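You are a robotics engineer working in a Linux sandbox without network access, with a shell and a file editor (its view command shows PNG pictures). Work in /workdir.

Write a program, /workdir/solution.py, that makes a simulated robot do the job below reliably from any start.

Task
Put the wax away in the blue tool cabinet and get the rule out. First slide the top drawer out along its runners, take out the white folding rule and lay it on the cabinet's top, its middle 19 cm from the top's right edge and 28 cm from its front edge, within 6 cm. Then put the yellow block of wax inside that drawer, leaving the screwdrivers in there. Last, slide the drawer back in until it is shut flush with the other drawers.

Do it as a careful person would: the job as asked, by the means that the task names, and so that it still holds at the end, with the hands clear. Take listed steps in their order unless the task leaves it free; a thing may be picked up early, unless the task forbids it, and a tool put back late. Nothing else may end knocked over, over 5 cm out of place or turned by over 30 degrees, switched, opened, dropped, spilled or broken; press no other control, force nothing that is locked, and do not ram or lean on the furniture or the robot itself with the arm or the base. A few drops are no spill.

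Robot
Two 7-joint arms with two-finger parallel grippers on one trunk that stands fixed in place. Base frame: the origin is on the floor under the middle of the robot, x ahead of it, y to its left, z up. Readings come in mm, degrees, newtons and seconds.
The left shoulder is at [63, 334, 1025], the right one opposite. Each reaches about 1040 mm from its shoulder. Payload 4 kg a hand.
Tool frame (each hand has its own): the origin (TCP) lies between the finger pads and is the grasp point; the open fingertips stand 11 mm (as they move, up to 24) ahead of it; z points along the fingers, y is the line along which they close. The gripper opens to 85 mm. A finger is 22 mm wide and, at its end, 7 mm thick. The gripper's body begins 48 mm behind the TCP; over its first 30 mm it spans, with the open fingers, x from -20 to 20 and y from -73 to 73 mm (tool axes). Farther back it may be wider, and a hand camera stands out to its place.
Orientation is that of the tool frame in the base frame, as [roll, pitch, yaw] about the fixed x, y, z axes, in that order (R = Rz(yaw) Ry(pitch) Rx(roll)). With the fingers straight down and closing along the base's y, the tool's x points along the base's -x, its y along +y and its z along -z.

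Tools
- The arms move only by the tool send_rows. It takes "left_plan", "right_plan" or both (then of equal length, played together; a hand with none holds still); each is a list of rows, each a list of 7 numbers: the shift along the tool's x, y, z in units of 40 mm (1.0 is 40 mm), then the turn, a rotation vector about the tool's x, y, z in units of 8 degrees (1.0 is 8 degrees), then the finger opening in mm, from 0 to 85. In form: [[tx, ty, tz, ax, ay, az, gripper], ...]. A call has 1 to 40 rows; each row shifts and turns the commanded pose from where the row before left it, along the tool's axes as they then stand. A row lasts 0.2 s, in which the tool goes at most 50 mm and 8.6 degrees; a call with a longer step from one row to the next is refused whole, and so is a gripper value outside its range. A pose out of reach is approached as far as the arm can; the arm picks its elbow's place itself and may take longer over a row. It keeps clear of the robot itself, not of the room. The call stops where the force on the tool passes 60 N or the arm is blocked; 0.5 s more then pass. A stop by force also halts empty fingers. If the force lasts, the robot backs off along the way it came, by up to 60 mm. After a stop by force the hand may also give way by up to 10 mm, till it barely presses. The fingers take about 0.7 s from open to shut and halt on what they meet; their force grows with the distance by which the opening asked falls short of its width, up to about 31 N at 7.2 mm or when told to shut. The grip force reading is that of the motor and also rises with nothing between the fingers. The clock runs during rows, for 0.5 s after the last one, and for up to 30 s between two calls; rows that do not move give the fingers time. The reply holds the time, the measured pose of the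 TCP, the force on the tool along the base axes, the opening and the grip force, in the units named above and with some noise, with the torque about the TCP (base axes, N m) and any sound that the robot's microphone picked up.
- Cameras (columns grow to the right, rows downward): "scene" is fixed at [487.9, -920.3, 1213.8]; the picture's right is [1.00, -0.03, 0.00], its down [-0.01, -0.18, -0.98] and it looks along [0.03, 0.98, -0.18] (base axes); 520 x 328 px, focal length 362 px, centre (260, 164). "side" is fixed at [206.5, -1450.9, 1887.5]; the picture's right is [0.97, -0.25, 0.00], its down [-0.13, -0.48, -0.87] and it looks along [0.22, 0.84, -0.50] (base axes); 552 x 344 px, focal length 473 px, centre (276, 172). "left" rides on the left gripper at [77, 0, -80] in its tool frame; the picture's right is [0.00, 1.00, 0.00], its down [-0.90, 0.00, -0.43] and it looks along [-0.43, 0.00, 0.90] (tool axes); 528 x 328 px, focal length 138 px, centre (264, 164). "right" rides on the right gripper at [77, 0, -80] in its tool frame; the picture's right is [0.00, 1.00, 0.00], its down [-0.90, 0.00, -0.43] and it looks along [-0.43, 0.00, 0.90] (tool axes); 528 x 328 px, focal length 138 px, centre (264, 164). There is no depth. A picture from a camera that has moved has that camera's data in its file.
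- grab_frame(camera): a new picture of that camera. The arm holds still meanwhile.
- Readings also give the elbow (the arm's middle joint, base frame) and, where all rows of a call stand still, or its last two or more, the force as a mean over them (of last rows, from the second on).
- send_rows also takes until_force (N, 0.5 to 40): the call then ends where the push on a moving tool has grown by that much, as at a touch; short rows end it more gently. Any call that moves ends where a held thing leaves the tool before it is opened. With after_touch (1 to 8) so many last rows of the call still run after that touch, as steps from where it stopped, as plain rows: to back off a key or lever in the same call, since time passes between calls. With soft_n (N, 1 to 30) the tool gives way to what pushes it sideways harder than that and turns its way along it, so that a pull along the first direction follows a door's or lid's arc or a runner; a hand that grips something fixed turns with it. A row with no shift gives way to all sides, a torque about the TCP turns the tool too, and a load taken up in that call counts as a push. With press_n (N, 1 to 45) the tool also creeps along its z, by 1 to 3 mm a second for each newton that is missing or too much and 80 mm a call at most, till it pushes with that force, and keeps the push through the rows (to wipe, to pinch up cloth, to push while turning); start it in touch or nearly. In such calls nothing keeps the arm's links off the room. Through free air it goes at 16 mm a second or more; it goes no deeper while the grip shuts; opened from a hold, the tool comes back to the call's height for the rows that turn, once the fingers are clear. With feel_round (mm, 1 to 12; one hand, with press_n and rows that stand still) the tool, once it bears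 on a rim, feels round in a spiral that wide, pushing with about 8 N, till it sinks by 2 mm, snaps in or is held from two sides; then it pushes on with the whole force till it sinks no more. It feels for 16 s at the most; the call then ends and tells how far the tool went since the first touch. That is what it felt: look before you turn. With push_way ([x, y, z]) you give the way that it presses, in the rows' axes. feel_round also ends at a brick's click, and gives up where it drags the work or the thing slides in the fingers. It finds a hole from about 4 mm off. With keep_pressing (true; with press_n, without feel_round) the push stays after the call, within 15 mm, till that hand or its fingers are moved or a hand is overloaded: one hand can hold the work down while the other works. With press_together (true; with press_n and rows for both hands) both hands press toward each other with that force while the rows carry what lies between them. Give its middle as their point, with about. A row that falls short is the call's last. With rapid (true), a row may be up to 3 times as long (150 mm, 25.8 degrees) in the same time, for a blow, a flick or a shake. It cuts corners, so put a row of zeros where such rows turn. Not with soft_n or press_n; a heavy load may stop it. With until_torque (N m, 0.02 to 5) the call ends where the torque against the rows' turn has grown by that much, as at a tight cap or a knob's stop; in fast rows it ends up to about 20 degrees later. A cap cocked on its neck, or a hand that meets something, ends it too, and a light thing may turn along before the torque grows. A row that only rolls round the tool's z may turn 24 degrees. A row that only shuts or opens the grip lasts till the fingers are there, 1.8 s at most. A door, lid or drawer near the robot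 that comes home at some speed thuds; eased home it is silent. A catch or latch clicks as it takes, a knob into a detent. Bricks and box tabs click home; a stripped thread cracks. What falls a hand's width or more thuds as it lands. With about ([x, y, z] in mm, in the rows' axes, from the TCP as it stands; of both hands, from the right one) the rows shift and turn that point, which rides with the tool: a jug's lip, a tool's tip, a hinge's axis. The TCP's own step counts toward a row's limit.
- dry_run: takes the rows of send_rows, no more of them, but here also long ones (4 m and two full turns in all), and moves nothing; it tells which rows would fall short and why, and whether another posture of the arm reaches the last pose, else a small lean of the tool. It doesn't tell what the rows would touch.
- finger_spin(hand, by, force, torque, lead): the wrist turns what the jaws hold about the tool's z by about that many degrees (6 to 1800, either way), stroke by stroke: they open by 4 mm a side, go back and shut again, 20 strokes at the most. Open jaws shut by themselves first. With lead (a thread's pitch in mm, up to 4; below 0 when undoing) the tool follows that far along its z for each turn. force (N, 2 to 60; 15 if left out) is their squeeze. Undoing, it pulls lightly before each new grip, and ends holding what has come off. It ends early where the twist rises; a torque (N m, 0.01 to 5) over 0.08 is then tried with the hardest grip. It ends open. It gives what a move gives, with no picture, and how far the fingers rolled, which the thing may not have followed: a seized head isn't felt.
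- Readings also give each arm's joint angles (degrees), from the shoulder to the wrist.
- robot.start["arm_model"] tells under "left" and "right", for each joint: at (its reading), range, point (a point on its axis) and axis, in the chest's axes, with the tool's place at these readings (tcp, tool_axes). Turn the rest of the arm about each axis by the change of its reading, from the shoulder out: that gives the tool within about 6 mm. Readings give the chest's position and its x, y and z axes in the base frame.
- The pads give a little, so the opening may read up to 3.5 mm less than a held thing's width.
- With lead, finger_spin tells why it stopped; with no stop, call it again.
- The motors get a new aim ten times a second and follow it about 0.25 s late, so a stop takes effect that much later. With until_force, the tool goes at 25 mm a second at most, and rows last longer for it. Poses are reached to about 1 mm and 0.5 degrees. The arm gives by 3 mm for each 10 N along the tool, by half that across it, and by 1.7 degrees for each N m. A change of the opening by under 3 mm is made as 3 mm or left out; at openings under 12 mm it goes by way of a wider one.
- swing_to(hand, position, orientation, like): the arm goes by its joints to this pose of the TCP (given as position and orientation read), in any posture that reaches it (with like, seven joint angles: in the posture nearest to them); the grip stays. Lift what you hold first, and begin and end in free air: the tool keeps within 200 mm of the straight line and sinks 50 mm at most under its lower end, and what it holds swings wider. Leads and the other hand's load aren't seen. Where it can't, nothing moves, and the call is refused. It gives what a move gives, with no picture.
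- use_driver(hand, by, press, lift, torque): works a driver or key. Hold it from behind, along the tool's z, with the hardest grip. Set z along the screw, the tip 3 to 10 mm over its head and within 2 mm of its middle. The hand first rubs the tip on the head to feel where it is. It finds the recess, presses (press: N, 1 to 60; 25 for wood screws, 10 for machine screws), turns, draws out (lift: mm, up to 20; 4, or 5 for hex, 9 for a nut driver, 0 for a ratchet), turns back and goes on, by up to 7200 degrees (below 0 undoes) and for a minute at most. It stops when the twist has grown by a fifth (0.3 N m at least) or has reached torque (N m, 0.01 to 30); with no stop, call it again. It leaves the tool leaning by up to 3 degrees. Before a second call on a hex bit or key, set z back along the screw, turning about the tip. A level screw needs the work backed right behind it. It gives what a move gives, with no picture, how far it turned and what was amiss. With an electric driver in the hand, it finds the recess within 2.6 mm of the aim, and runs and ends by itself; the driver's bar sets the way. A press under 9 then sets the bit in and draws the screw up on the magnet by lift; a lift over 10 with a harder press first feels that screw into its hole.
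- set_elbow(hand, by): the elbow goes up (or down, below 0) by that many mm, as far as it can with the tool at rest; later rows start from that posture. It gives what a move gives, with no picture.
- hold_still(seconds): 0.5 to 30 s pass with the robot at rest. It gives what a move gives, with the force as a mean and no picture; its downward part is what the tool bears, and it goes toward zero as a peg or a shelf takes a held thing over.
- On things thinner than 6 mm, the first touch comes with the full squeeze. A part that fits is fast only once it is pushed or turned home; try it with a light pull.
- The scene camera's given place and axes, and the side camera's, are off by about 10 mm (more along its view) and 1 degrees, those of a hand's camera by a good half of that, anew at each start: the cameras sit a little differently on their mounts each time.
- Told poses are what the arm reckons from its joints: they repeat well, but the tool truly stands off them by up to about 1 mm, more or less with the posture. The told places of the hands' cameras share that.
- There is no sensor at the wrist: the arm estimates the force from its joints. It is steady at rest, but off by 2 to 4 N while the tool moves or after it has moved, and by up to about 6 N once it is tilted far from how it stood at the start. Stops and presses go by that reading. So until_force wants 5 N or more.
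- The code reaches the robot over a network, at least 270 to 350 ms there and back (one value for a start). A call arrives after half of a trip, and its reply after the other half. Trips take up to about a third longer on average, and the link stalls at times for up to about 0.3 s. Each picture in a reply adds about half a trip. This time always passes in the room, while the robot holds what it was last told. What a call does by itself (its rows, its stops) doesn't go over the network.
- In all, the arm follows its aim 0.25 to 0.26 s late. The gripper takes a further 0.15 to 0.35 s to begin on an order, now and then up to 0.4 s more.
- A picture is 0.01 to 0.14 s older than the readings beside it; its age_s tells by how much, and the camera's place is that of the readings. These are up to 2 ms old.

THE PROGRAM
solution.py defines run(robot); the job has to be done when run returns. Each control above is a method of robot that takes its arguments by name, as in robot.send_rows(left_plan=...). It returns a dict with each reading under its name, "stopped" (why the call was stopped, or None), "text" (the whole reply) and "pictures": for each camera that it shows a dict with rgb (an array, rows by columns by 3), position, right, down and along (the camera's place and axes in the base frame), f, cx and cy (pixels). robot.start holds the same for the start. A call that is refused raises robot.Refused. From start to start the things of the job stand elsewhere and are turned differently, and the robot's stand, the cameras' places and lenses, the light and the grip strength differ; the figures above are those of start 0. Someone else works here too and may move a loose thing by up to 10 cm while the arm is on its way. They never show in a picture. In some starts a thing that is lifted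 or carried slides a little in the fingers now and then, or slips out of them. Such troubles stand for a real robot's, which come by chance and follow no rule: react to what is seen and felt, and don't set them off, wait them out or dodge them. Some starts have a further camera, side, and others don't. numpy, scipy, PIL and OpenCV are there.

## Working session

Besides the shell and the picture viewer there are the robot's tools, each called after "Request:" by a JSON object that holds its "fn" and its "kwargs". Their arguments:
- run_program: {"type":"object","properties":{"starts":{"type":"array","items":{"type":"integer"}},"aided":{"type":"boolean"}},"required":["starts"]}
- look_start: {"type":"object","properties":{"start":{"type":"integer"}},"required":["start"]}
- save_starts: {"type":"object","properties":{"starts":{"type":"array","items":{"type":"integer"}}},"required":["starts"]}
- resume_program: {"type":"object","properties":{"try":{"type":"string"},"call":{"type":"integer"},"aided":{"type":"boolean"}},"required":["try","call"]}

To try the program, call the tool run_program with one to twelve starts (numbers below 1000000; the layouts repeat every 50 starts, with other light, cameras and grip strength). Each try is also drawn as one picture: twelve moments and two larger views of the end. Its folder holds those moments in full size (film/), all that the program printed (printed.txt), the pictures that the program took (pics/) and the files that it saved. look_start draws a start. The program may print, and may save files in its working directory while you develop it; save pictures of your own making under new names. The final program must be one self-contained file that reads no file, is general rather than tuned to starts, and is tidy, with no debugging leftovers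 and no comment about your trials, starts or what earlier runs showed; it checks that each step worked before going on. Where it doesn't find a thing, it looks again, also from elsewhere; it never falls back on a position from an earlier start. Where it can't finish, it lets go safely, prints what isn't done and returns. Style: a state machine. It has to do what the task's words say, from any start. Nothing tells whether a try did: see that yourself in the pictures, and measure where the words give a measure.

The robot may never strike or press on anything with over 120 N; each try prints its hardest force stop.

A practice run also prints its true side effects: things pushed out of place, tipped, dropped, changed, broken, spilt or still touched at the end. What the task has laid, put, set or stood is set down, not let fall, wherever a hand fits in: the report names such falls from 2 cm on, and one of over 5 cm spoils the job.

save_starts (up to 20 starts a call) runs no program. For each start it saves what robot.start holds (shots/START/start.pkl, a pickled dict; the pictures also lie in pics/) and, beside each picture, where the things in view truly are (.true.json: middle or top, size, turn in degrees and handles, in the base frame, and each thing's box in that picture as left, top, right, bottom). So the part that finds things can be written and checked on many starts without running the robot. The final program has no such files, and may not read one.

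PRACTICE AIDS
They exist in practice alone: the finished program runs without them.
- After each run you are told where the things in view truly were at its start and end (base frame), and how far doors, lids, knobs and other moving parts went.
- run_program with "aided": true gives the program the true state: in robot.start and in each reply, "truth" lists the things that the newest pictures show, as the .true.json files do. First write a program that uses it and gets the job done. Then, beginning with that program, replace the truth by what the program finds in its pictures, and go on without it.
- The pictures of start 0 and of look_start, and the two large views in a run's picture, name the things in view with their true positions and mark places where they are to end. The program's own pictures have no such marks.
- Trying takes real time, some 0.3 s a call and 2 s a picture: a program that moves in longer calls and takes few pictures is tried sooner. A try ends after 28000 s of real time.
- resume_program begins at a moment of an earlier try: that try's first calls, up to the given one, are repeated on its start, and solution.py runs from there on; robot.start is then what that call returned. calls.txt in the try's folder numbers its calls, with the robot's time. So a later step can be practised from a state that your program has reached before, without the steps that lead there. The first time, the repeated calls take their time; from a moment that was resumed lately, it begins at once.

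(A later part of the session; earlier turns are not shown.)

Request:
{"fn": "run_program", "kwargs": {"starts": [1004,1045,1039,1031,1027,1002,1013,1018,1022,1048]}}

```text
start 1004: the program ran to its end; ended at 336 s after 88 calls; force stops 0; side effects: none; picture: runs/035_start1004/film.png
truly, at the start (base frame, mm): top tool cabinet drawer middle [537.0, -324.0, 841.0], slid to 0.0 (shut 0.0, open 375.0); tool cabinet top top [614.0, -402.0, 960.0], turned -135.0 degrees; beeswax block middle [497.0, -313.0, 971.0], turned 124.0 degrees; safety goggles middle [761.0, -228.0, 997.0], turned -120.0 degrees
truly, at the end (base frame, mm): top tool cabinet drawer middle [537.0, -324.0, 841.0], slid to -0.0 (shut 0.0, open 375.0); folding rule middle [541.0, -549.0, 977.0], turned -120.0 degrees; tool cabinet top top [614.0, -402.0, 960.0], turned -135.0 degrees; beeswax block middle [519.0, -324.0, 810.0], turned 75.0 degrees
truly, parts that move: top tool cabinet drawer slides from 0 (shut) to 375 (open) mm: 0 at the start, 0 to 162.8 on the way, -0 at the end; second tool cabinet drawer slides from 0 (shut) to 375 (open) mm: 0 at the start, 0 to 0 on the way, 0 at the end
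The job is done.

start 1045: the program ran to its end; ended at 368 s after 97 calls; force stops 0; side effects: none; picture: runs/035_start1045/film.png
truly, at the start (base frame, mm): top tool cabinet drawer middle [537.0, -324.0, 841.0], slid to 0.0 (shut 0.0, open 375.0); tool cabinet top top [614.0, -402.0, 960.0], turned -135.0 degrees; beeswax block middle [402.0, -347.0, 971.0], turned -80.0 degrees; safety goggles middle [625.0, -271.0, 997.0], turned -120.0 degrees
truly, at the end (base frame, mm): top tool cabinet drawer middle [537.0, -324.0, 841.0], slid to -0.0 (shut 0.0, open 375.0); folding rule middle [540.0, -545.0, 977.0], turned 30.0 degrees; tool cabinet top top [614.0, -402.0, 960.0], turned -135.0 degrees; beeswax block middle [382.0, -444.0, 810.0], turned 0.0 degrees; safety goggles middle [625.0, -271.0, 997.0], turned -120.0 degrees
truly, parts that move: top tool cabinet drawer slides from 0 (shut) to 375 (open) mm: 0 at the start, 0 to 159.3 on the way, -0 at the end; second tool cabinet drawer slides from 0 (shut) to 375 (open) mm: 0 at the start, 0 to 0 on the way, 0 at the end; third tool cabinet drawer slides from 0 (shut) to 375 (open) mm: 0 at the start, 0 to 0 on the way, 0 at the end
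PICK_UP: stopped in row 9 (right hand): the held thing left the tool; the commanded pose is now the measured one
The job is done.

start 1039: the program ran to its end; ended at 328 s after 104 calls; force stops 0; side effects: none; picture: runs/035_start1039/film.png
truly, at the start (base frame, mm): top tool cabinet drawer middle [609.0, 150.0, 841.0], slid to 0.0 (shut 0.0, open 375.0); tool cabinet top top [718.0, 150.0, 960.0], turned -90.0 degrees; beeswax block middle [531.0, 116.0, 971.0], turned -114.0 degrees; safety goggles middle [699.0, 293.0, 997.0], turned -75.0 degrees
truly, at the end (base frame, mm): top tool cabinet drawer middle [609.0, 150.0, 841.0], slid to -0.0 (shut 0.0, open 375.0); folding rule middle [770.0, -1.0, 977.0], turned 45.0 degrees; tool cabinet top top [718.0, 150.0, 960.0], turned -90.0 degrees; beeswax block middle [660.0, 140.0, 810.0], turned -105.0 degrees; safety goggles middle [699.0, 293.0, 997.0], turned -75.0 degrees; stubby screwdriver middle [572.0, 339.0, 815.0], turned -65.0 degrees
truly, parts that move: top tool cabinet drawer slides from 0 (shut) to 375 (open) mm: 0 at the start, 0 to 317.9 on the way, -0 at the end; second tool cabinet drawer slides from 0 (shut) to 375 (open) mm: 0 at the start, 0 to 0 on the way, 0 at the end; third tool cabinet drawer slides from 0 (shut) to 375 (open) mm: 0 at the start, 0 to 0 on the way, 0 at the end
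SET_DOWN: the rule bears too soon
SET_DOWN: stopped in row 9 (left hand): the held thing left the tool; the commanded pose is now the measured one
The job is done.

start 1031: the program ran to its end; ended at 280 s after 89 calls; force stops 0; side effects: none; picture: runs/035_start1031/film.png
truly, at the start (base frame, mm): top tool cabinet drawer middle [609.0, 150.0, 841.0], slid to 0.0 (shut 0.0, open 375.0); tool cabinet top top [718.0, 150.0, 960.0], turned -90.0 degrees; beeswax block middle [600.0, -114.0, 971.0], turned -176.0 degrees; safety goggles middle [647.0, 250.0, 997.0], turned -75.0 degrees
truly, at the end (base frame, mm): top tool cabinet drawer middle [609.0, 150.0, 841.0], slid to -0.0 (shut 0.0, open 375.0); folding rule middle [770.0, 0.0, 977.0], turned 15.0 degrees; tool cabinet top top [718.0, 150.0, 960.0], turned -90.0 degrees; beeswax block middle [658.0, 49.0, 810.0], turned -150.0 degrees; safety goggles middle [647.0, 250.0, 997.0], turned -75.0 degrees
truly, parts that move: top tool cabinet drawer slides from 0 (shut) to 375 (open) mm: 0 at the start, 0 to 314.8 on the way, -0 at the end; second tool cabinet drawer slides from 0 (shut) to 375 (open) mm: 0 at the start, 0 to 0 on the way, 0 at the end; third tool cabinet drawer slides from 0 (shut) to 375 (open) mm: 0 at the start, 0 to 0 on the way, 0 at the end
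The job is done.

start 1027: the program ran to its end; ended at 300 s after 98 calls; force stops 0; side effects: none; picture: runs/035_start1027/film.png
truly, at the start (base frame, mm): top tool cabinet drawer middle [607.0, -324.0, 841.0], slid to 0.0 (shut 0.0, open 375.0); tool cabinet top top [685.0, -402.0, 960.0], turned -135.0 degrees; beeswax block middle [753.0, -443.0, 971.0], turned 30.0 degrees
truly, at the end (base frame, mm): top tool cabinet drawer middle [607.0, -324.0, 841.0], slid to -0.0 (shut 0.0, open 375.0); folding rule middle [615.0, -543.0, 977.0], turned 120.0 degrees; tool cabinet top top [685.0, -402.0, 960.0], turned -135.0 degrees; beeswax block middle [635.0, -365.0, 810.0], turned 76.0 degrees
truly, parts that move: top tool cabinet drawer slides from 0 (shut) to 375 (open) mm: 0 at the start, 0 to 315.5 on the way, -0 at the end; second tool cabinet drawer slides from 0 (shut) to 375 (open) mm: 0 at the start, 0 to 0 on the way, 0 at the end; third tool cabinet drawer slides from 0 (shut) to 375 (open) mm: 0 at the start, 0 to 0 on the way, 0 at the end
SET_DOWN: stopped in row 8 (right hand): the held thing left the tool; the commanded pose is now the measured one
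The job is done.

start 1002: the program ran to its end; ended at 286 s after 88 calls; force stops 0; side effects: none; picture: runs/035_start1002/film.png
truly, at the start (base frame, mm): top tool cabinet drawer middle [609.0, 150.0, 841.0], slid to 0.0 (shut 0.0, open 375.0); tool cabinet top top [718.0, 150.0, 960.0], turned -90.0 degrees; beeswax block middle [718.0, 168.0, 971.0], turned -82.0 degrees; safety goggles middle [699.0, 351.0, 997.0], turned -75.0 degrees
truly, at the end (base frame, mm): top tool cabinet drawer middle [609.0, 150.0, 841.0], slid to -0.0 (shut 0.0, open 375.0); folding rule middle [770.0, -2.0, 977.0], turned -150.0 degrees; tool cabinet top top [718.0, 150.0, 960.0], turned -90.0 degrees; beeswax block middle [659.0, 47.0, 810.0], turned -120.0 degrees; safety goggles middle [699.0, 351.0, 997.0], turned -75.0 degrees
truly, parts that move: top tool cabinet drawer slides from 0 (shut) to 375 (open) mm: 0 at the start, 0 to 315.4 on the way, -0 at the end; second tool cabinet drawer slides from 0 (shut) to 375 (open) mm: 0 at the start, 0 to 0 on the way, 0 at the end; third tool cabinet drawer slides from 0 (shut) to 375 (open) mm: 0 at the start, 0 to 0 on the way, 0 at the end
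The job is done.

start 1013: the program ran to its end; ended at 288 s after 89 calls; force stops 0; side effects: none; picture: runs/035_start1013/film.png
truly, at the start (base frame, mm): top tool cabinet drawer middle [609.0, 100.0, 841.0], slid to 0.0 (shut 0.0, open 375.0); tool cabinet top top [718.0, 100.0, 960.0], turned -90.0 degrees; beeswax block middle [564.0, -191.0, 971.0], turned -110.0 degrees; safety goggles middle [699.0, 291.0, 997.0], turned -75.0 degrees
truly, at the end (base frame, mm): top tool cabinet drawer middle [609.0, 100.0, 841.0], slid to -0.0 (shut 0.0, open 375.0); folding rule middle [773.0, -56.0, 977.0], turned 150.0 degrees; tool cabinet top top [718.0, 100.0, 960.0], turned -90.0 degrees; beeswax block middle [659.0, -1.0, 810.0], turned -75.0 degrees; safety goggles middle [699.0, 291.0, 997.0], turned -75.0 degrees
truly, parts that move: top tool cabinet drawer slides from 0 (shut) to 375 (open) mm: 0 at the start, 0 to 315.2 on the way, -0 at the end; second tool cabinet drawer slides from 0 (shut) to 375 (open) mm: 0 at the start, 0 to 0 on the way, 0 at the end; third tool cabinet drawer slides from 0 (shut) to 375 (open) mm: 0 at the start, 0 to 0 on the way, 0 at the end
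The job is done.

start 1018: the program ran to its end; ended at 302 s after 96 calls; force stops 0; side effects: none; picture: runs/035_start1018/film.png
truly, at the start (base frame, mm): top tool cabinet drawer middle [609.0, 150.0, 841.0], slid to 0.0 (shut 0.0, open 375.0); tool cabinet top top [718.0, 150.0, 960.0], turned -90.0 degrees; beeswax block middle [716.0, 230.0, 971.0], turned 173.0 degrees; safety goggles middle [699.0, 374.0, 997.0], turned -75.0 degrees
truly, at the end (base frame, mm): top tool cabinet drawer middle [609.0, 150.0, 841.0], slid to -0.0 (shut 0.0, open 375.0); folding rule middle [769.0, -1.0, 977.0], turned 45.0 degrees; tool cabinet top top [718.0, 150.0, 960.0], turned -90.0 degrees; beeswax block middle [660.0, 48.0, 810.0], turned -150.0 degrees; safety goggles middle [699.0, 374.0, 997.0], turned -75.0 degrees
truly, parts that move: top tool cabinet drawer slides from 0 (shut) to 375 (open) mm: 0 at the start, 0 to 315.6 on the way, -0 at the end; second tool cabinet drawer slides from 0 (shut) to 375 (open) mm: 0 at the start, 0 to 0 on the way, 0 at the end; third tool cabinet drawer slides from 0 (shut) to 375 (open) mm: 0 at the start, 0 to 0 on the way, 0 at the end
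SET_DOWN: stopped in row 4 (right hand): the held thing left the tool; the commanded pose is now the measured one
The job is done.

start 1022: the program ran to its end; ended at 350 s after 112 calls; force stops 0; side effects: none; picture: runs/035_start1022/film.png
truly, at the start (base frame, mm): top tool cabinet drawer middle [709.0, 150.0, 841.0], slid to 0.0 (shut 0.0, open 375.0); tool cabinet top top [818.0, 150.0, 960.0], turned -90.0 degrees; beeswax block middle [647.0, -7.0, 971.0], turned 177.0 degrees; safety goggles middle [799.0, 373.0, 997.0], turned -75.0 degrees
truly, at the end (base frame, mm): top tool cabinet drawer middle [709.0, 150.0, 841.0], slid to -0.0 (shut 0.0, open 375.0); folding rule middle [869.0, -2.0, 977.0], turned -30.0 degrees; tool cabinet top top [818.0, 150.0, 960.0], turned -90.0 degrees; beeswax block middle [758.0, 50.0, 810.0], turned -150.0 degrees
truly, parts that move: top tool cabinet drawer slides from 0 (shut) to 375 (open) mm: 0 at the start, 0 to 315.6 on the way, -0 at the end; second tool cabinet drawer slides from 0 (shut) to 375 (open) mm: 0 at the start, 0 to 0 on the way, 0 at the end; third tool cabinet drawer slides from 0 (shut) to 375 (open) mm: 0 at the start, 0 to 0 on the way, 0 at the end
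PICK_UP: the wax lies elsewhere now
The job is done.

start 1048: the program ran to its end; ended at 275 s after 87 calls; force stops 0; side effects: none; picture: runs/035_start1048/film.png
truly, at the start (base frame, mm): top tool cabinet drawer middle [709.0, 150.0, 841.0], slid to 0.0 (shut 0.0, open 375.0); tool cabinet top top [818.0, 150.0, 960.0], turned -90.0 degrees; beeswax block middle [898.0, -147.0, 971.0], turned 5.0 degrees; safety goggles middle [769.0, 250.0, 997.0], turned -75.0 degrees
truly, at the end (base frame, mm): top tool cabinet drawer middle [709.0, 150.0, 841.0], slid to -0.0 (shut 0.0, open 375.0); folding rule middle [872.0, -3.0, 977.0], turned -165.0 degrees; tool cabinet top top [818.0, 150.0, 960.0], turned -90.0 degrees; beeswax block middle [763.0, 44.0, 810.0], turned -30.0 degrees
truly, parts that move: top tool cabinet drawer slides from 0 (shut) to 375 (open) mm: 0 at the start, 0 to 317.8 on the way, -0 at the end; second tool cabinet drawer slides from 0 (shut) to 375 (open) mm: 0 at the start, 0 to 0 on the way, 0 at the end; third tool cabinet drawer slides from 0 (shut) to 375 (open) mm: 0 at the start, 0 to 0 on the way, 0 at the end
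The job is done.
```

```bash
cd /workdir; sed -n 1,560p solution.py
```

```text
"""Fetch the folding rule from the tool cabinet's top drawer and put the wax away in it.

Lengths are in mm, angles in degrees and forces in N. Poses are 4x4 matrices in the base frame.
The cabinet's own frame stands on the floor under the middle of its top's front edge: x leads
into the cabinet, y to the left of someone facing it, and z up.
"""
import functools
import itertools
from dataclasses import dataclass, replace
from enum import Enum, auto

import cv2
import numpy as np
from scipy import ndimage, optimize
from scipy.spatial import cKDTree
from scipy.spatial.transform import Rotation

HANDS = ("left", "right")
X, Y, Z = np.eye(3)

# The cabinet's top: a mat with a low rim round it.
TOP_WIDTH, TOP_DEPTH, TOP_UNDERSIDE_Z = 680.0, 460.0, 932.0
MAT_Z, RIM_Z, RIM_WIDTH = 960.0, 968.0, 12.0
RIM_SEEN_Z = (MAT_Z + RIM_Z) / 2
OVERHANG = 115.0

# The top drawer when it is shut: a pull rail, the front panel and the tray behind it.
RAIL_FRONT_X, PANEL_FRONT_X, PANEL_BACK_X, TRAY_FRONT_X, TRAY_BACK_X = -35.0, 2.0, 18.0, 26.0, 416.0
RAIL_LENGTH, PANEL_WIDTH, TRAY_WIDTH = 578.0, 628.0, 596.0
RAIL_Z, RAIL_HEIGHT, PANEL_TOP_Z, TRAY_Z, TRAY_TOP_Z = 917.0, 24.0, 930.0, 799.0, 905.0
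AJAR, DRAWN_OUT, FULL_TRAVEL = 100.0, 315.0, 370.0

# Where the rule belongs, in the cabinet's frame, and how far from there it may be left.
RULE_GOAL = np.array([280.0, 190.0 - TOP_WIDTH / 2])
GOAL_TOLERANCE = 45.0

# The robot.
WRIST_LENGTH, PALM_Z = 310.0, -54.0
ARM_RADIUS, ARM_FOOT_RADIUS = 52.0, 59.5
PARK_BEARING, PARK_DISTANCE, PARK_Z = 30.0, 310.0, 1150.0
FINGER_WIDTH, FINGER_LINK_WIDTH = 22.0, 27.0
WIDE_OPEN, RAIL_OPENING = 85, 55

# How much room the hand likes to have, how little it can do with, and the guarded last stretch.
AMPLE_ROOM, LEAST_ROOM = 18.0, 1.0
WAY_STEP, LAST_STEPS = 6.0, 6
LAST_STRETCH = WAY_STEP * LAST_STEPS
HOVER_Z, SURVEY_Z, HIGHEST_LIFT = 1008.0, 1170.0, 120
CARRY_STEP, DRAG_LENGTH = 26.0, 70.0
SIDE_TILTS = (0, -12, 12, -21, 21, -28, 28)
SKEWS = (0, -18, 18, -30, 30)
RIGHTING_ROLL = 55
WIDE_MARGIN, NARROW_MARGIN, RELEASE_MARGIN = 44, 20, 13
BLOCKED = 1000.0
SETBACKS_ALLOWED = 20


class Setback(Exception):
    """A step has not worked."""


# ---------------------------------------------------------------------------- geometry

def turn(axis, degrees):
    """The pose that turns about a unit axis through the origin."""
    pose = np.eye(4)
    pose[:3, :3] = cv2.Rodrigues(np.radians(degrees) * np.asarray(axis, float))[0]
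    return pose


def shift(x=0.0, y=0.0, z=0.0):
    pose = np.eye(4)
    pose[:3, 3] = x, y, z
    return pose


def inverse(pose):
    return np.linalg.inv(pose)


def apply(pose, points):
    return np.asarray(points, float) @ pose[:3, :3].T + pose[:3, 3]


def rotation_vector(matrix):
    return Rotation.from_matrix(matrix[:3, :3]).as_rotvec(degrees=True)


def heading(vector):
    return np.degrees(np.arctan2(vector[1], vector[0]))


def gap(a, b):
    """Distance and angle between two poses."""
    step = inverse(a) @ b
    return np.linalg.norm(step[:3, 3]), np.linalg.norm(rotation_vector(step))


def line(a, b, step=30.0):
    """Evenly spaced poses on the straight way from a to b, without a."""
    distance, angle = gap(a, b)
    count = max(1, int(np.ceil(max(distance / step, angle / min(step / 3, 8.0)))))
    spin = rotation_vector(inverse(a) @ b)
    return [shift(*(b[:3, 3] - a[:3, 3]) * k / count) @ a @ turn(spin, k / count)
            for k in range(1, count + 1)]


def through(start, waypoints, step=30.0):
    """Poses along straight lines from the start through the waypoints."""
    return [pose for a, b in zip([start] + waypoints, waypoints) for pose in line(a, b, step)]


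FINGERS_DOWN = turn(X, 180)
CUBE = np.array(list(itertools.product((-0.5, 0.5), repeat=3)))


@dataclass
class Box:
    pose: np.ndarray
    size: np.ndarray

    @classmethod
    def spanning(cls, xs, ys, zs, frame=np.eye(4)):
        spans = np.array([xs, ys, zs], float)
        return cls(frame @ shift(*spans.mean(axis=1)), np.ptp(spans, axis=1))

    @property
    def middle(self):
        return self.pose[:3, 3]

    def corners(self):
        return apply(self.pose, CUBE * self.size)

    def surface(self, spacing=12.0):
        """A grid of points on the faces."""
        axes = [np.linspace(-0.5, 0.5, int(np.ceil(s / spacing)) + 1) for s in self.size]
        grid = np.stack(np.meshgrid(*axes), axis=-1).reshape(-1, 3)
        return apply(self.pose, grid[np.abs(grid).max(axis=1) > 0.499] * self.size)

    def distance(self, points):
        """Signed distance of each point from the box."""
        over = np.abs((points - self.middle) @ self.pose[:3, :3]) - self.size / 2
        over = np.ascontiguousarray(np.moveaxis(over, -1, 0))
        return np.linalg.norm(np.maximum(over, 0), axis=0) + np.minimum(over.max(axis=0), 0)

    def hides(self, eye, points):
        """Whether the box stands between the eye and each of the points."""
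        start = (eye - self.middle) @ self.pose[:3, :3]
        rays = (points - eye) @ self.pose[:3, :3] + 1e-9
        near, far = (-self.size / 2 - start) / rays, (self.size / 2 - start) / rays
        enter, leave = np.minimum(near, far).max(axis=-1), np.maximum(near, far).min(axis=-1)
        return (enter < leave) & (enter < 1) & (leave > 0)


def clearance(points, obstacles):
    return min((obstacle.distance(points).min() for obstacle in obstacles), default=np.inf)


# ---------------------------------------------------------------------------- the arms

PALM = Box.spanning((-20, 20), (-38, 38), (-100, -55))
WRIST_FITTINGS = [Box.spanning((-58, -35), (-20, 20), (-125, -80)),
                  Box.spanning((60, 97), (-15, 15), (-120, -78)),
                  Box.spanning((35, 80), (-48, 48), (-170, -135))]


def finger_swing(opening):
    """How far a finger's links have swung in, in radians."""
    return np.arcsin(37 / 57.5) - np.arcsin((opening / 2 - 5.5) / 57.5)


def fingertip_reach(opening):
    """How far the fingertips stand ahead of the TCP."""
    return 57.5 * np.cos(np.arcsin(37 / 57.5) - finger_swing(opening)) - 33


def finger_links(opening):
    """For each link of the fingers: its two ends in the tool's y and z, its thickness and width."""
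    tip, half, swing = fingertip_reach(opening), opening / 2, finger_swing(opening)
    knuckle = (30.6 + 31.8 * np.cos(swing - 0.13), -83.5 + 31.8 * np.sin(swing - 0.13))
    links = [((half + 4, tip - 4), (half + 4, tip - 38), 8, FINGER_WIDTH),
             ((half + 8, tip - 43), (half + 25.5, tip - 51), 13, FINGER_LINK_WIDTH),
             ((half + 25, tip - 51), knuckle, 15, FINGER_LINK_WIDTH),
             (knuckle, (30.6, -83.5), 15, FINGER_LINK_WIDTH),
             ((13, -77), (half + 7.5, tip - 45), 12, 40)]
    return [(np.multiply(a, (side, 1)), np.multiply(b, (side, 1)), thickness, width)
            for side in (-1, 1) for a, b, thickness, width in links]


def gripper_boxes(opening):
    """The palm and the fingers' links, in the tool frame."""
    return [PALM] + [Box(shift(0, *(a + b) / 2) @ turn(X, heading(b - a)),
                         np.array([width, np.linalg.norm(b - a) + thickness, thickness]))
                     for a, b, thickness, width in finger_links(opening)]


@functools.lru_cache(maxsize=None)
def hand_outline(opening):
    """Points on the surface of the gripper, the wrist and what is mounted on it."""
    fingers = [(x, y + np.sign(y) * thickness / 2 * np.sin(angle), z + thickness / 2 * np.cos(angle))
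               for a, b, thickness, width in finger_links(opening) for y, z in np.linspace(a, b, 4)
               for x in (-width / 2, width / 2) for angle in np.linspace(0, np.pi, 7)]
    barrel = [(radius * np.cos(angle), radius * np.sin(angle), z)
              for angle in np.radians(np.arange(0, 360, 22.5))
              for z in np.arange(-350, -84, 12) for radius in [np.interp(z, (-300, -200), (56, 40))]]
    return np.vstack([fingers, barrel] + [box.surface(14) for box in [PALM] + WRIST_FITTINGS])


class Kinematics:
    """One arm's joints: foretells how it follows a path and lays out paths that suit it."""

    def __init__(self, start, hand):
        model = start["arm_model"][hand]
        chest = shift(*start["chest position"])
        chest[:3, :3] = np.transpose(start["chest axes"])
        self.side = 1 if hand == "left" else -1
        self.rest = np.array(model["at"])
        self.low, self.high = np.transpose(model["range"])
        self.points = apply(chest, model["point"])
        self.axes = np.array(model["axis"]) @ chest[:3, :3].T
        self.axes /= np.linalg.norm(self.axes, axis=1, keepdims=True)
        self.tool = chest @ shift(*model["tcp"])
        self.tool[:3, :3] = Rotation.from_matrix(
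            chest[:3, :3] @ np.transpose(model["tool_axes"])).as_matrix()
        self.shoulder = np.array([*self.points[0, :2], self.points[1, 2]])
        self.limbs = np.linalg.norm(np.diff(self.points[1::2], axis=0), axis=1)

    def forward(self, joints):
        """The tool's pose, and a point on and the direction of each joint's axis."""
        pose, points, axes = np.eye(4), [], []
        for point, axis, angle in zip(self.points, self.axes, joints - self.rest):
            points.append(apply(pose, point))
            axes.append(pose[:3, :3] @ axis)
            link = turn(axis, angle)
            link[:3, 3] = point - link[:3, :3] @ point
            pose = pose @ link
        return pose @ self.tool, np.array(points), np.array(axes)

    def step(self, joints, pose, rounds=8):
        """The joints after the least motion that reaches the pose; None if there is none."""
        for _ in range(rounds):
            tool, points, axes = self.forward(joints)
            error = np.r_[(pose[:3, 3] - tool[:3, 3]) / 300,
                          cv2.Rodrigues(pose[:3, :3] @ tool[:3, :3].T)[0].ravel()]
            if np.abs(error).max() < 3e-3:
                return joints
            jacobian = np.vstack([np.cross(axes, tool[:3, 3] - points).T / 300, axes.T])
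            move = jacobian.T @ np.linalg.solve(jacobian @ jacobian.T + 1e-3 * np.eye(6), error)
            move *= min(1.0, 0.4 / np.abs(move).max())
            joints = np.clip(joints + np.degrees(move), self.low, self.high)
        return None

    def follow(self, joints, path):
        """The joints at the end of a path; None if the arm would fall short on it."""
        for pose in path:
            if joints is not None:
                joints = self.step(joints, pose)
        return joints

    def within_span(self, pose):
        """Whether the upper arm and the forearm can bring the wrist to where the pose needs it."""
        span = np.linalg.norm(apply(pose, -WRIST_LENGTH * Z) - self.shoulder)
        return np.ptp(self.limbs) < span < self.limbs.sum()

    def posture(self, pose):
        """The joints that reach the pose with the elbow up; None if it is out of reach."""
        if not self.within_span(pose):
            return None
        wrist = apply(pose, -WRIST_LENGTH * Z) - self.shoulder
        span, (upper, fore) = np.linalg.norm(wrist), self.limbs
        elbow = np.arccos((span ** 2 - upper ** 2 - fore ** 2) / (2 * upper * fore))
        lean = np.arccos(wrist[2] / span) - np.arcsin(fore * np.sin(elbow) / span)
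        joints = np.array([heading(wrist) * np.sign(self.axes[0, 2]), np.degrees(lean), 0,
                           np.degrees(elbow), 0, 0, 0])
        tool, _, axes = self.forward(joints)
        basis = np.column_stack([np.cross(axes[5], axes[4]), axes[5], axes[4]])
        rest = basis.T @ pose[:3, :3] @ tool[:3, :3].T @ basis
        side = 1.0 if rest[0, 2] >= 0 else -1.0
        joints[4] = heading(side * rest[:2, 2])
        joints[5] = side * np.degrees(np.arccos(np.clip(rest[2, 2], -1, 1)))
        joints[6] = heading(side * rest[2, :2] * (-1, 1)) * np.sign(axes[6] @ axes[4])
        return self.step(joints, pose) if self.slack(joints) > -5 else None

    def slack(self, joints):
        """How far the joints are from their nearest limit."""
        if joints is None:
            return -np.inf
        return min((joints - self.low).min(), (self.high - joints).min())

    def strain(self, joints):
        """A cost that grows as a joint nears its limit or the elbow or the wrist straightens."""
        if joints is None:
            return BLOCKED
        spare = min(self.slack(joints), joints[3] - 14, joints[5] - 14, 95 - abs(joints[4]))
        return max(0.0, 22 - spare) + BLOCKED * (spare < 5)

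    def to_polar(self, pose):
        """Bearing, distance and height seen from the shoulder; the tool's lean and its roll."""
        offset = pose[:3, 3] - self.shoulder
        local = turn(Z, -heading(offset)) @ pose
        axis = np.cross(-Z, local[:3, 2])
        lean = axis / max(np.linalg.norm(axis), 1e-9) * np.degrees(
            np.arctan2(np.linalg.norm(axis), -local[2, 2]))
        roll = heading((turn(lean, -1) @ local)[:3, 0])
        return np.array([heading(offset), np.hypot(*offset[:2]), pose[2, 3], *lean[:2], roll])

    def from_polar(self, polar):
        bearing, distance, height, lean_x, lean_y, roll = polar
        return (shift(*self.shoulder[:2]) @ turn(Z, bearing) @ shift(distance, 0, height)
                @ turn((lean_x, lean_y, 0), 1) @ turn(Z, roll) @ FINGERS_DOWN)

    def arc(self, pose, joints, goal, step=40.0):
        """Poses on a way round the shoulder to the goal that doesn't wind up the wrist."""
        first, last = self.to_polar(pose), self.to_polar(goal)
        first[5] += 360 * round((-self.side * joints[6] - first[5]) / 360)
        knots = [self.from_polar(polar) for polar in np.linspace(first, last, 9)]
        distance, angle = np.max([gap(a, b) for a, b in zip(knots, knots[1:])], axis=0)
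        count = max(1, int(np.ceil(8 * max(distance, 5.5 * angle) / step)))
        return [self.from_polar(polar) for polar in np.linspace(first, last, count + 1)[1:]]

    def viewpoint(self, spot, roll):
        """A pose at or toward the spot, with the fingers as nearly down as the reach allows."""
        bearing, distance, height = self.to_polar(shift(*spot) @ FINGERS_DOWN)[:3]
        poses = [self.from_polar([bearing, np.clip(distance, 300, 760), height, 0, -lean, roll])
                 for lean in range(0, 55, 5)]
        return min(poses, key=lambda pose: max(self.strain(self.posture(pose)), 8))

    def parked_bulk(self):
        """The room that the arm takes up when it is parked."""
        frame = shift(*self.shoulder[:2]) @ turn(Z, self.side * PARK_BEARING)
        return [Box.spanning((-50, 50), (-55, 55), (700, 1520), frame),
                Box.spanning((-70, PARK_DISTANCE + 70), (-100, 100), (PARK_Z - 20, 1520), frame)]


class Arm:
    """Moves one arm and keeps its newest readings."""

    def __init__(self, robot, hand):
        self.robot, self.hand = robot, hand
        self.model = Kinematics(robot.start, hand)
        self.read(robot.start)
        self.opening = WIDE_OPEN
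        self.mount = np.eye(4)

    def read(self, reply):
        self.pose = shift(*reply[f"{self.hand}_position"])
        self.pose[:3, :3] = Rotation.from_euler(
            "xyz", reply[f"{self.hand}_orientation"], degrees=True).as_matrix()
        self.joints = np.array(reply[f"{self.hand}_joint angles"])
        self.width = reply[f"{self.hand}_width"]
        return reply

    def send(self, path, **options):
        """Run through the poses; returns why the arm stopped early, or None."""
        rows, path = [], through(self.pose, path, 48.0)
        for before, after in zip([self.pose] + path, path):
            step = inverse(before) @ after
            rows.append(np.r_[step[:3, 3] / 40, rotation_vector(step) / 8, self.opening].tolist())
        for first in range(0, len(rows), 40):
            plan = {f"{self.hand}_plan": rows[first:first + 40]}
            reply = self.read(self.robot.send_rows(**plan, **options))
            if reply["stopped"]:
                return reply["stopped"]
            if "out of reach" in reply["text"]:
                raise Setback(f"the {self.hand} arm fell short")
        return None

    def run(self, path, **options):
        """Run through the poses, which is to happen without a stop."""
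        stopped = self.send(path, **options)
        if stopped:
            raise Setback(stopped)

    def move(self, pose, step=30.0, **options):
        self.run(line(self.pose, pose, step), **options)

    def ease(self, waypoints):
        """Go slowly through the waypoints, where the hand is to touch nothing."""
        self.run(through(self.pose, waypoints, 10), until_force=14)

    def touch_down(self, way):
        """Go down the last stretch of a way till the hand bears on something; tells whether it does."""
        path = through(self.pose, way[LAST_STEPS::-1] + [shift(z=-8) @ way[0]], 3.1)
        return self.send(path, until_force=7) is not None

    def pause(self):
        self.read(self.robot.hold_still(seconds=0.5))

    def settle(self, pose):
        """Make up for what a long move has missed."""
        distance, angle = gap(self.pose, pose)
        if distance > 1.5 or angle > 0.8:
            self.move(pose)

    def travel(self, pose):
        self.run(self.model.arc(self.pose, self.joints, pose))
        self.settle(pose)

    def swing(self, pose):
        """Go to a pose nearby by the joints, into the posture with the elbow up."""
        like = self.model.posture(pose)
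        if like is None:
            raise Setback(f"the {self.hand} arm has no posture for its next pose")
        angles = Rotation.from_matrix(pose[:3, :3]).as_euler("xyz", degrees=True)
        reply = self.read(self.robot.swing_to(hand=self.hand, position=pose[:3, 3].tolist(),
                                              orientation=angles.tolist(), like=like.tolist()))
        if reply["stopped"]:
            raise Setback(reply["stopped"])

    def raise_elbow(self):
        """Bring the elbow back up if it has wandered off to one side."""
        upright = self.model.posture(self.pose)
        if upright is not None:
            now, best = [self.model.forward(joints)[1][3] for joints in (self.joints, upright)]
            if np.linalg.norm(now - best) > 90:
                self.read(self.robot.set_elbow(hand=self.hand, by=best[2] - now[2] + 20))

    def flip_wrist(self, near):
        """Bend the wrist the other way, up in the air near that pose."""
        bearing, roll = self.model.to_polar(near)[[0, 5]]
        poses = [self.model.from_polar([bearing, distance, height, 0, lean, roll])
                 for distance, height, lean in ((545, 1120, -53), (570, 1100, -70))]
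        before, after = poses if self.joints[5] > 0 else poses[::-1]
        self.travel(before)
        self.raise_elbow()
        self.swing(after)

    def park(self):
        """Move out of the other arm's way, and untwist the shoulder there."""
        side = self.model.side
        roll = 90 if side * self.joints[6] < 0 else -90
        pose = self.model.from_polar([side * PARK_BEARING, PARK_DISTANCE, PARK_Z, 0, 0, roll])
        if max(gap(self.pose, pose)) > 5:
            arc = self.model.arc(self.pose, self.joints, pose)
            path = [shift(z=np.clip(PARK_Z - p[2, 3], 0, 25 * k)) @ p for k, p in enumerate(arc, 1)]
            if self.model.follow(self.joints, path) is None:
                path = [self.model.forward(joints)[0]
                        for joints in np.linspace(self.joints, self.model.posture(pose), 30)[1:]]
            self.run(path)
            if abs(self.joints[2]) > 45:
                self.swing(pose)

    def grip(self, opening, **options):
        self.opening = opening
        self.send([self.pose] * 2, **options)

    def view(self, screens):
        """A new picture from the hand's camera."""
        reply = self.robot.grab_frame(camera=self.hand)
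        return View(reply["pictures"][self.hand], self.mount, self.fingers() + screens)

    def fingers(self):
        return [Box(self.pose @ box.pose, box.size + 8)
                for box in gripper_boxes(round(np.clip(self.width, 0, WIDE_OPEN)))]


# ---------------------------------------------------------------------------- seeing

def level_grid(xs, ys, z):
    """Points at one height; the first index runs along x, the second along y."""
    return np.stack(np.meshgrid(xs, ys, [z], indexing="ij"), axis=-1)[:, :, 0]


def mount_pose(error):
    """A camera's true pose seen from its told one, from three shifts and three turns."""
    return shift(*error[:3]) @ turn(error[3:], 1)


class View:
    """A picture with its camera, and with what may stand in its way."""

    def __init__(self, picture, mount=np.eye(4), screens=()):
        rgb = picture["rgb"].astype(np.float32)
        lit = rgb[(rgb.min(axis=2) > 20) & (rgb.max(axis=2) < 245)]
        if len(lit):
            cast = np.median(lit / lit[:, 1:2], axis=0)
            rgb = np.minimum(rgb / cast, 250 / cast.max())  # What is overexposed stays white.
        self.red, self.green, self.blue = np.ascontiguousarray(np.moveaxis(rgb, 2, 0))
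        self.blueness = (self.blue - self.red) / (self.blue + self.red + 20)
        self.told = shift(*picture["position"])
        self.told[:3, :3] = np.column_stack([picture[key] for key in ("right", "down", "along")])
        self.mount, self.screens = mount, list(screens)
        self.focal = picture["f"]
        self.centre = np.array([picture["cx"], picture["cy"]]) - 0.5

    @property
    def eye(self):
        return (self.told @ self.mount)[:3, 3]

    def project(self, points):
        local = apply(inverse(self.told @ self.mount), points)
        return self.centre + self.focal * local[..., :2] / np.maximum(local[..., 2:], 1e-3)

    def on_level(self, pixels, z):
        """Where the pixels' rays come down to a height."""
        flat = (np.asarray(pixels, float) - self.centre) / self.focal
        rays = np.insert(flat, 2, 1.0, axis=-1) @ (self.told @ self.mount)[:3, :3].T
        return self.eye + rays * (z - self.eye[2]) / np.minimum(rays[..., 2:], -1e-3)

    def slant(self, points):
        """How far the sight lines run sideways for each unit that they come down."""
        offsets = self.eye - points
        return np.linalg.norm(offsets[..., :2], axis=-1) / offsets[..., 2]

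    def sees(self, points):
        pixels = self.project(points)
        seen = np.all((pixels > 1) & (pixels < np.array(self.red.shape[::-1]) - 2), axis=-1)
        for screen in self.screens:
            seen &= ~screen.hides(self.eye, points)
        return seen

    def sample(self, image, points):
        pixels = self.project(points)
        return ndimage.map_coordinates(np.asarray(image, np.float32),
                                       [pixels[..., 1], pixels[..., 0]], order=1)


def spot_cabinet(views):
    """The cabinet's rough frame, where a blue rim of its size runs round a dark mat; or None."""
    cell = 10.0
    grid = level_grid(np.arange(-300, 1700, cell), np.arange(-1400, 1400, cell), RIM_Z)
    rim_votes, mat_votes, voters = np.zeros((3, *grid.shape[:2]), np.float32)
    for view in views:
        seen = view.sees(grid)
        blue = view.sample(ndimage.maximum_filter(view.blueness, 3), grid) > 0.24
        dark = view.sample(view.green, grid) < np.percentile(view.green, 55)
        rim_votes += seen * np.where(ndimage.binary_dilation(blue), 1.0, -0.5)
        mat_votes += seen * np.where(dark & ~blue, 1.0, -1.0)
        voters += seen
    offsets = level_grid(*[np.arange(-42, 43) * cell] * 2, 0)
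    best = (0.5, None)
    for yaw in np.arange(-90, 90, 2.0):
        inset = np.min((TOP_DEPTH / 2, TOP_WIDTH / 2)
                       - np.abs(apply(turn(Z, -yaw), offsets)[..., :2]), axis=-1)
        score = sum(cv2.filter2D(votes / np.maximum(voters, 1), -1, np.float32(part / part.sum()),
                                 borderType=cv2.BORDER_CONSTANT)
                    for votes, part in ((rim_votes, (inset > 0) & (inset <= RIM_WIDTH)),
                                        (mat_votes, (inset > 20) & (inset < 90))))
        if score.max() > best[0]:
            middle = grid.reshape(-1, 3)[score.argmax()]
            facing = yaw if middle @ turn(Z, yaw)[:3, 0] > 0 else yaw + 180
            best = (score.max(), shift(*middle[:2]) @ turn(Z, facing) @ shift(-TOP_DEPTH / 2))
    return best[1]


def trace_rim(view, frame, reach):
    """Pixels on the middle of the blue rim, and for each the side of the top that it is on."""
    halves = (np.array([TOP_DEPTH, TOP_WIDTH, 0]) - RIM_WIDTH) / 2
    middle = np.array([TOP_DEPTH / 2, 0, RIM_SEEN_Z])
    eye = apply(inverse(frame), view.eye) - middle
    across = np.arange(-reach, reach + 0.5)
    pixels, sides = [np.empty((0, 2))], [np.empty((0, 3))]
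    for outward in (X, -X, Y, -Y):
        along = np.cross(Z, outward)
        half_across, half_along = abs(halves @ outward), abs(halves @ along)
        if eye @ outward > half_across:
            continue  # From outside the rim merges with the blue wall below it.
        stations = (middle + half_across * outward
                    + np.arange(reach - half_along, half_along - reach, 10)[:, None] * along)
        points = apply(frame, stations[:, None] + across[:, None] * outward)
```

```bash
cd /workdir && for s in 1004 1045 1039 1031 1027 1002 1013 1018 1022 1048; do echo "== $s"; cat runs/035_start$s/printed.txt; done; ls runs/035_start1039; cat runs/035_start1039/calls.txt | cut -c1-220 | sed -n 35,104p
```

```text
== 1004
The job is done.
== 1045
PICK_UP: stopped in row 9 (right hand): the held thing left the tool; the commanded pose is now the measured one
The job is done.
== 1039
SET_DOWN: the rule bears too soon
SET_DOWN: stopped in row 9 (left hand): the held thing left the tool; the commanded pose is now the measured one
The job is done.
== 1031
The job is done.
== 1027
SET_DOWN: stopped in row 8 (right hand): the held thing left the tool; the commanded pose is now the measured one
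The job is done.
== 1002
The job is done.
== 1013
The job is done.
== 1018
SET_DOWN: stopped in row 4 (right hand): the held thing left the tool; the commanded pose is now the measured one
The job is done.
== 1022
PICK_UP: the wax lies elsewhere now
The job is done.
== 1048
The job is done.
calls.txt
film
film.png
pics
printed.txt
solution.py
35 95.2 s send_rows
36 99.7 s send_rows
37 102.0 s send_rows
38 103.9 s send_rows
39 108.9 s send_rows
40 110.8 s send_rows
41 111.8 s send_rows
42 112.2 s grab_frame
43 117.8 s send_rows
44 118.2 s grab_frame
45 120.7 s send_rows
46 128.7 s send_rows
47 129.1 s grab_frame
48 132.8 s send_rows
49 134.9 s send_rows
50 144.1 s send_rows
51 149.4 s send_rows
52 150.9 s send_rows
53 153.8 s send_rows
54 155.2 s hold_still
55 157.5 s send_rows
56 158.6 s send_rows
57 160.3 s send_rows
58 163.2 s send_rows
59 164.9 s send_rows
60 166.9 s send_rows
61 169.2 s send_rows
62 169.6 s grab_frame
63 179.0 s send_rows
64 184.2 s send_rows
65 184.6 s grab_frame
66 187.6 s send_rows
67 189.3 s send_rows
68 189.7 s grab_frame
69 194.0 s send_rows
70 196.3 s send_rows
71 199.1 s send_rows
72 201.8 s send_rows
73 203.2 s hold_still
74 205.4 s send_rows
75 205.8 s grab_frame
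76 213.4 s send_rows
77 217.5 s send_rows
78 217.9 s grab_frame
79 220.7 s send_rows
80 228.7 s send_rows
81 229.1 s grab_frame
82 232.5 s send_rows
83 234.8 s send_rows
84 244.1 s send_rows
85 246.3 s send_rows
86 254.3 s send_rows
87 258.3 s send_rows
88 260.0 s send_rows
89 269.3 s send_rows
90 271.1 s send_rows
91 271.5 s grab_frame
92 276.5 s send_rows
93 276.8 s grab_frame
94 283.8 s send_rows
95 284.9 s send_rows
96 290.5 s send_rows
97 304.2 s send_rows
98 308.8 s send_rows
99 310.2 s send_rows
100 315.7 s send_rows
101 320.4 s send_rows
102 321.4 s send_rows
103 321.8 s grab_frame
104 327.7 s send_rows
```

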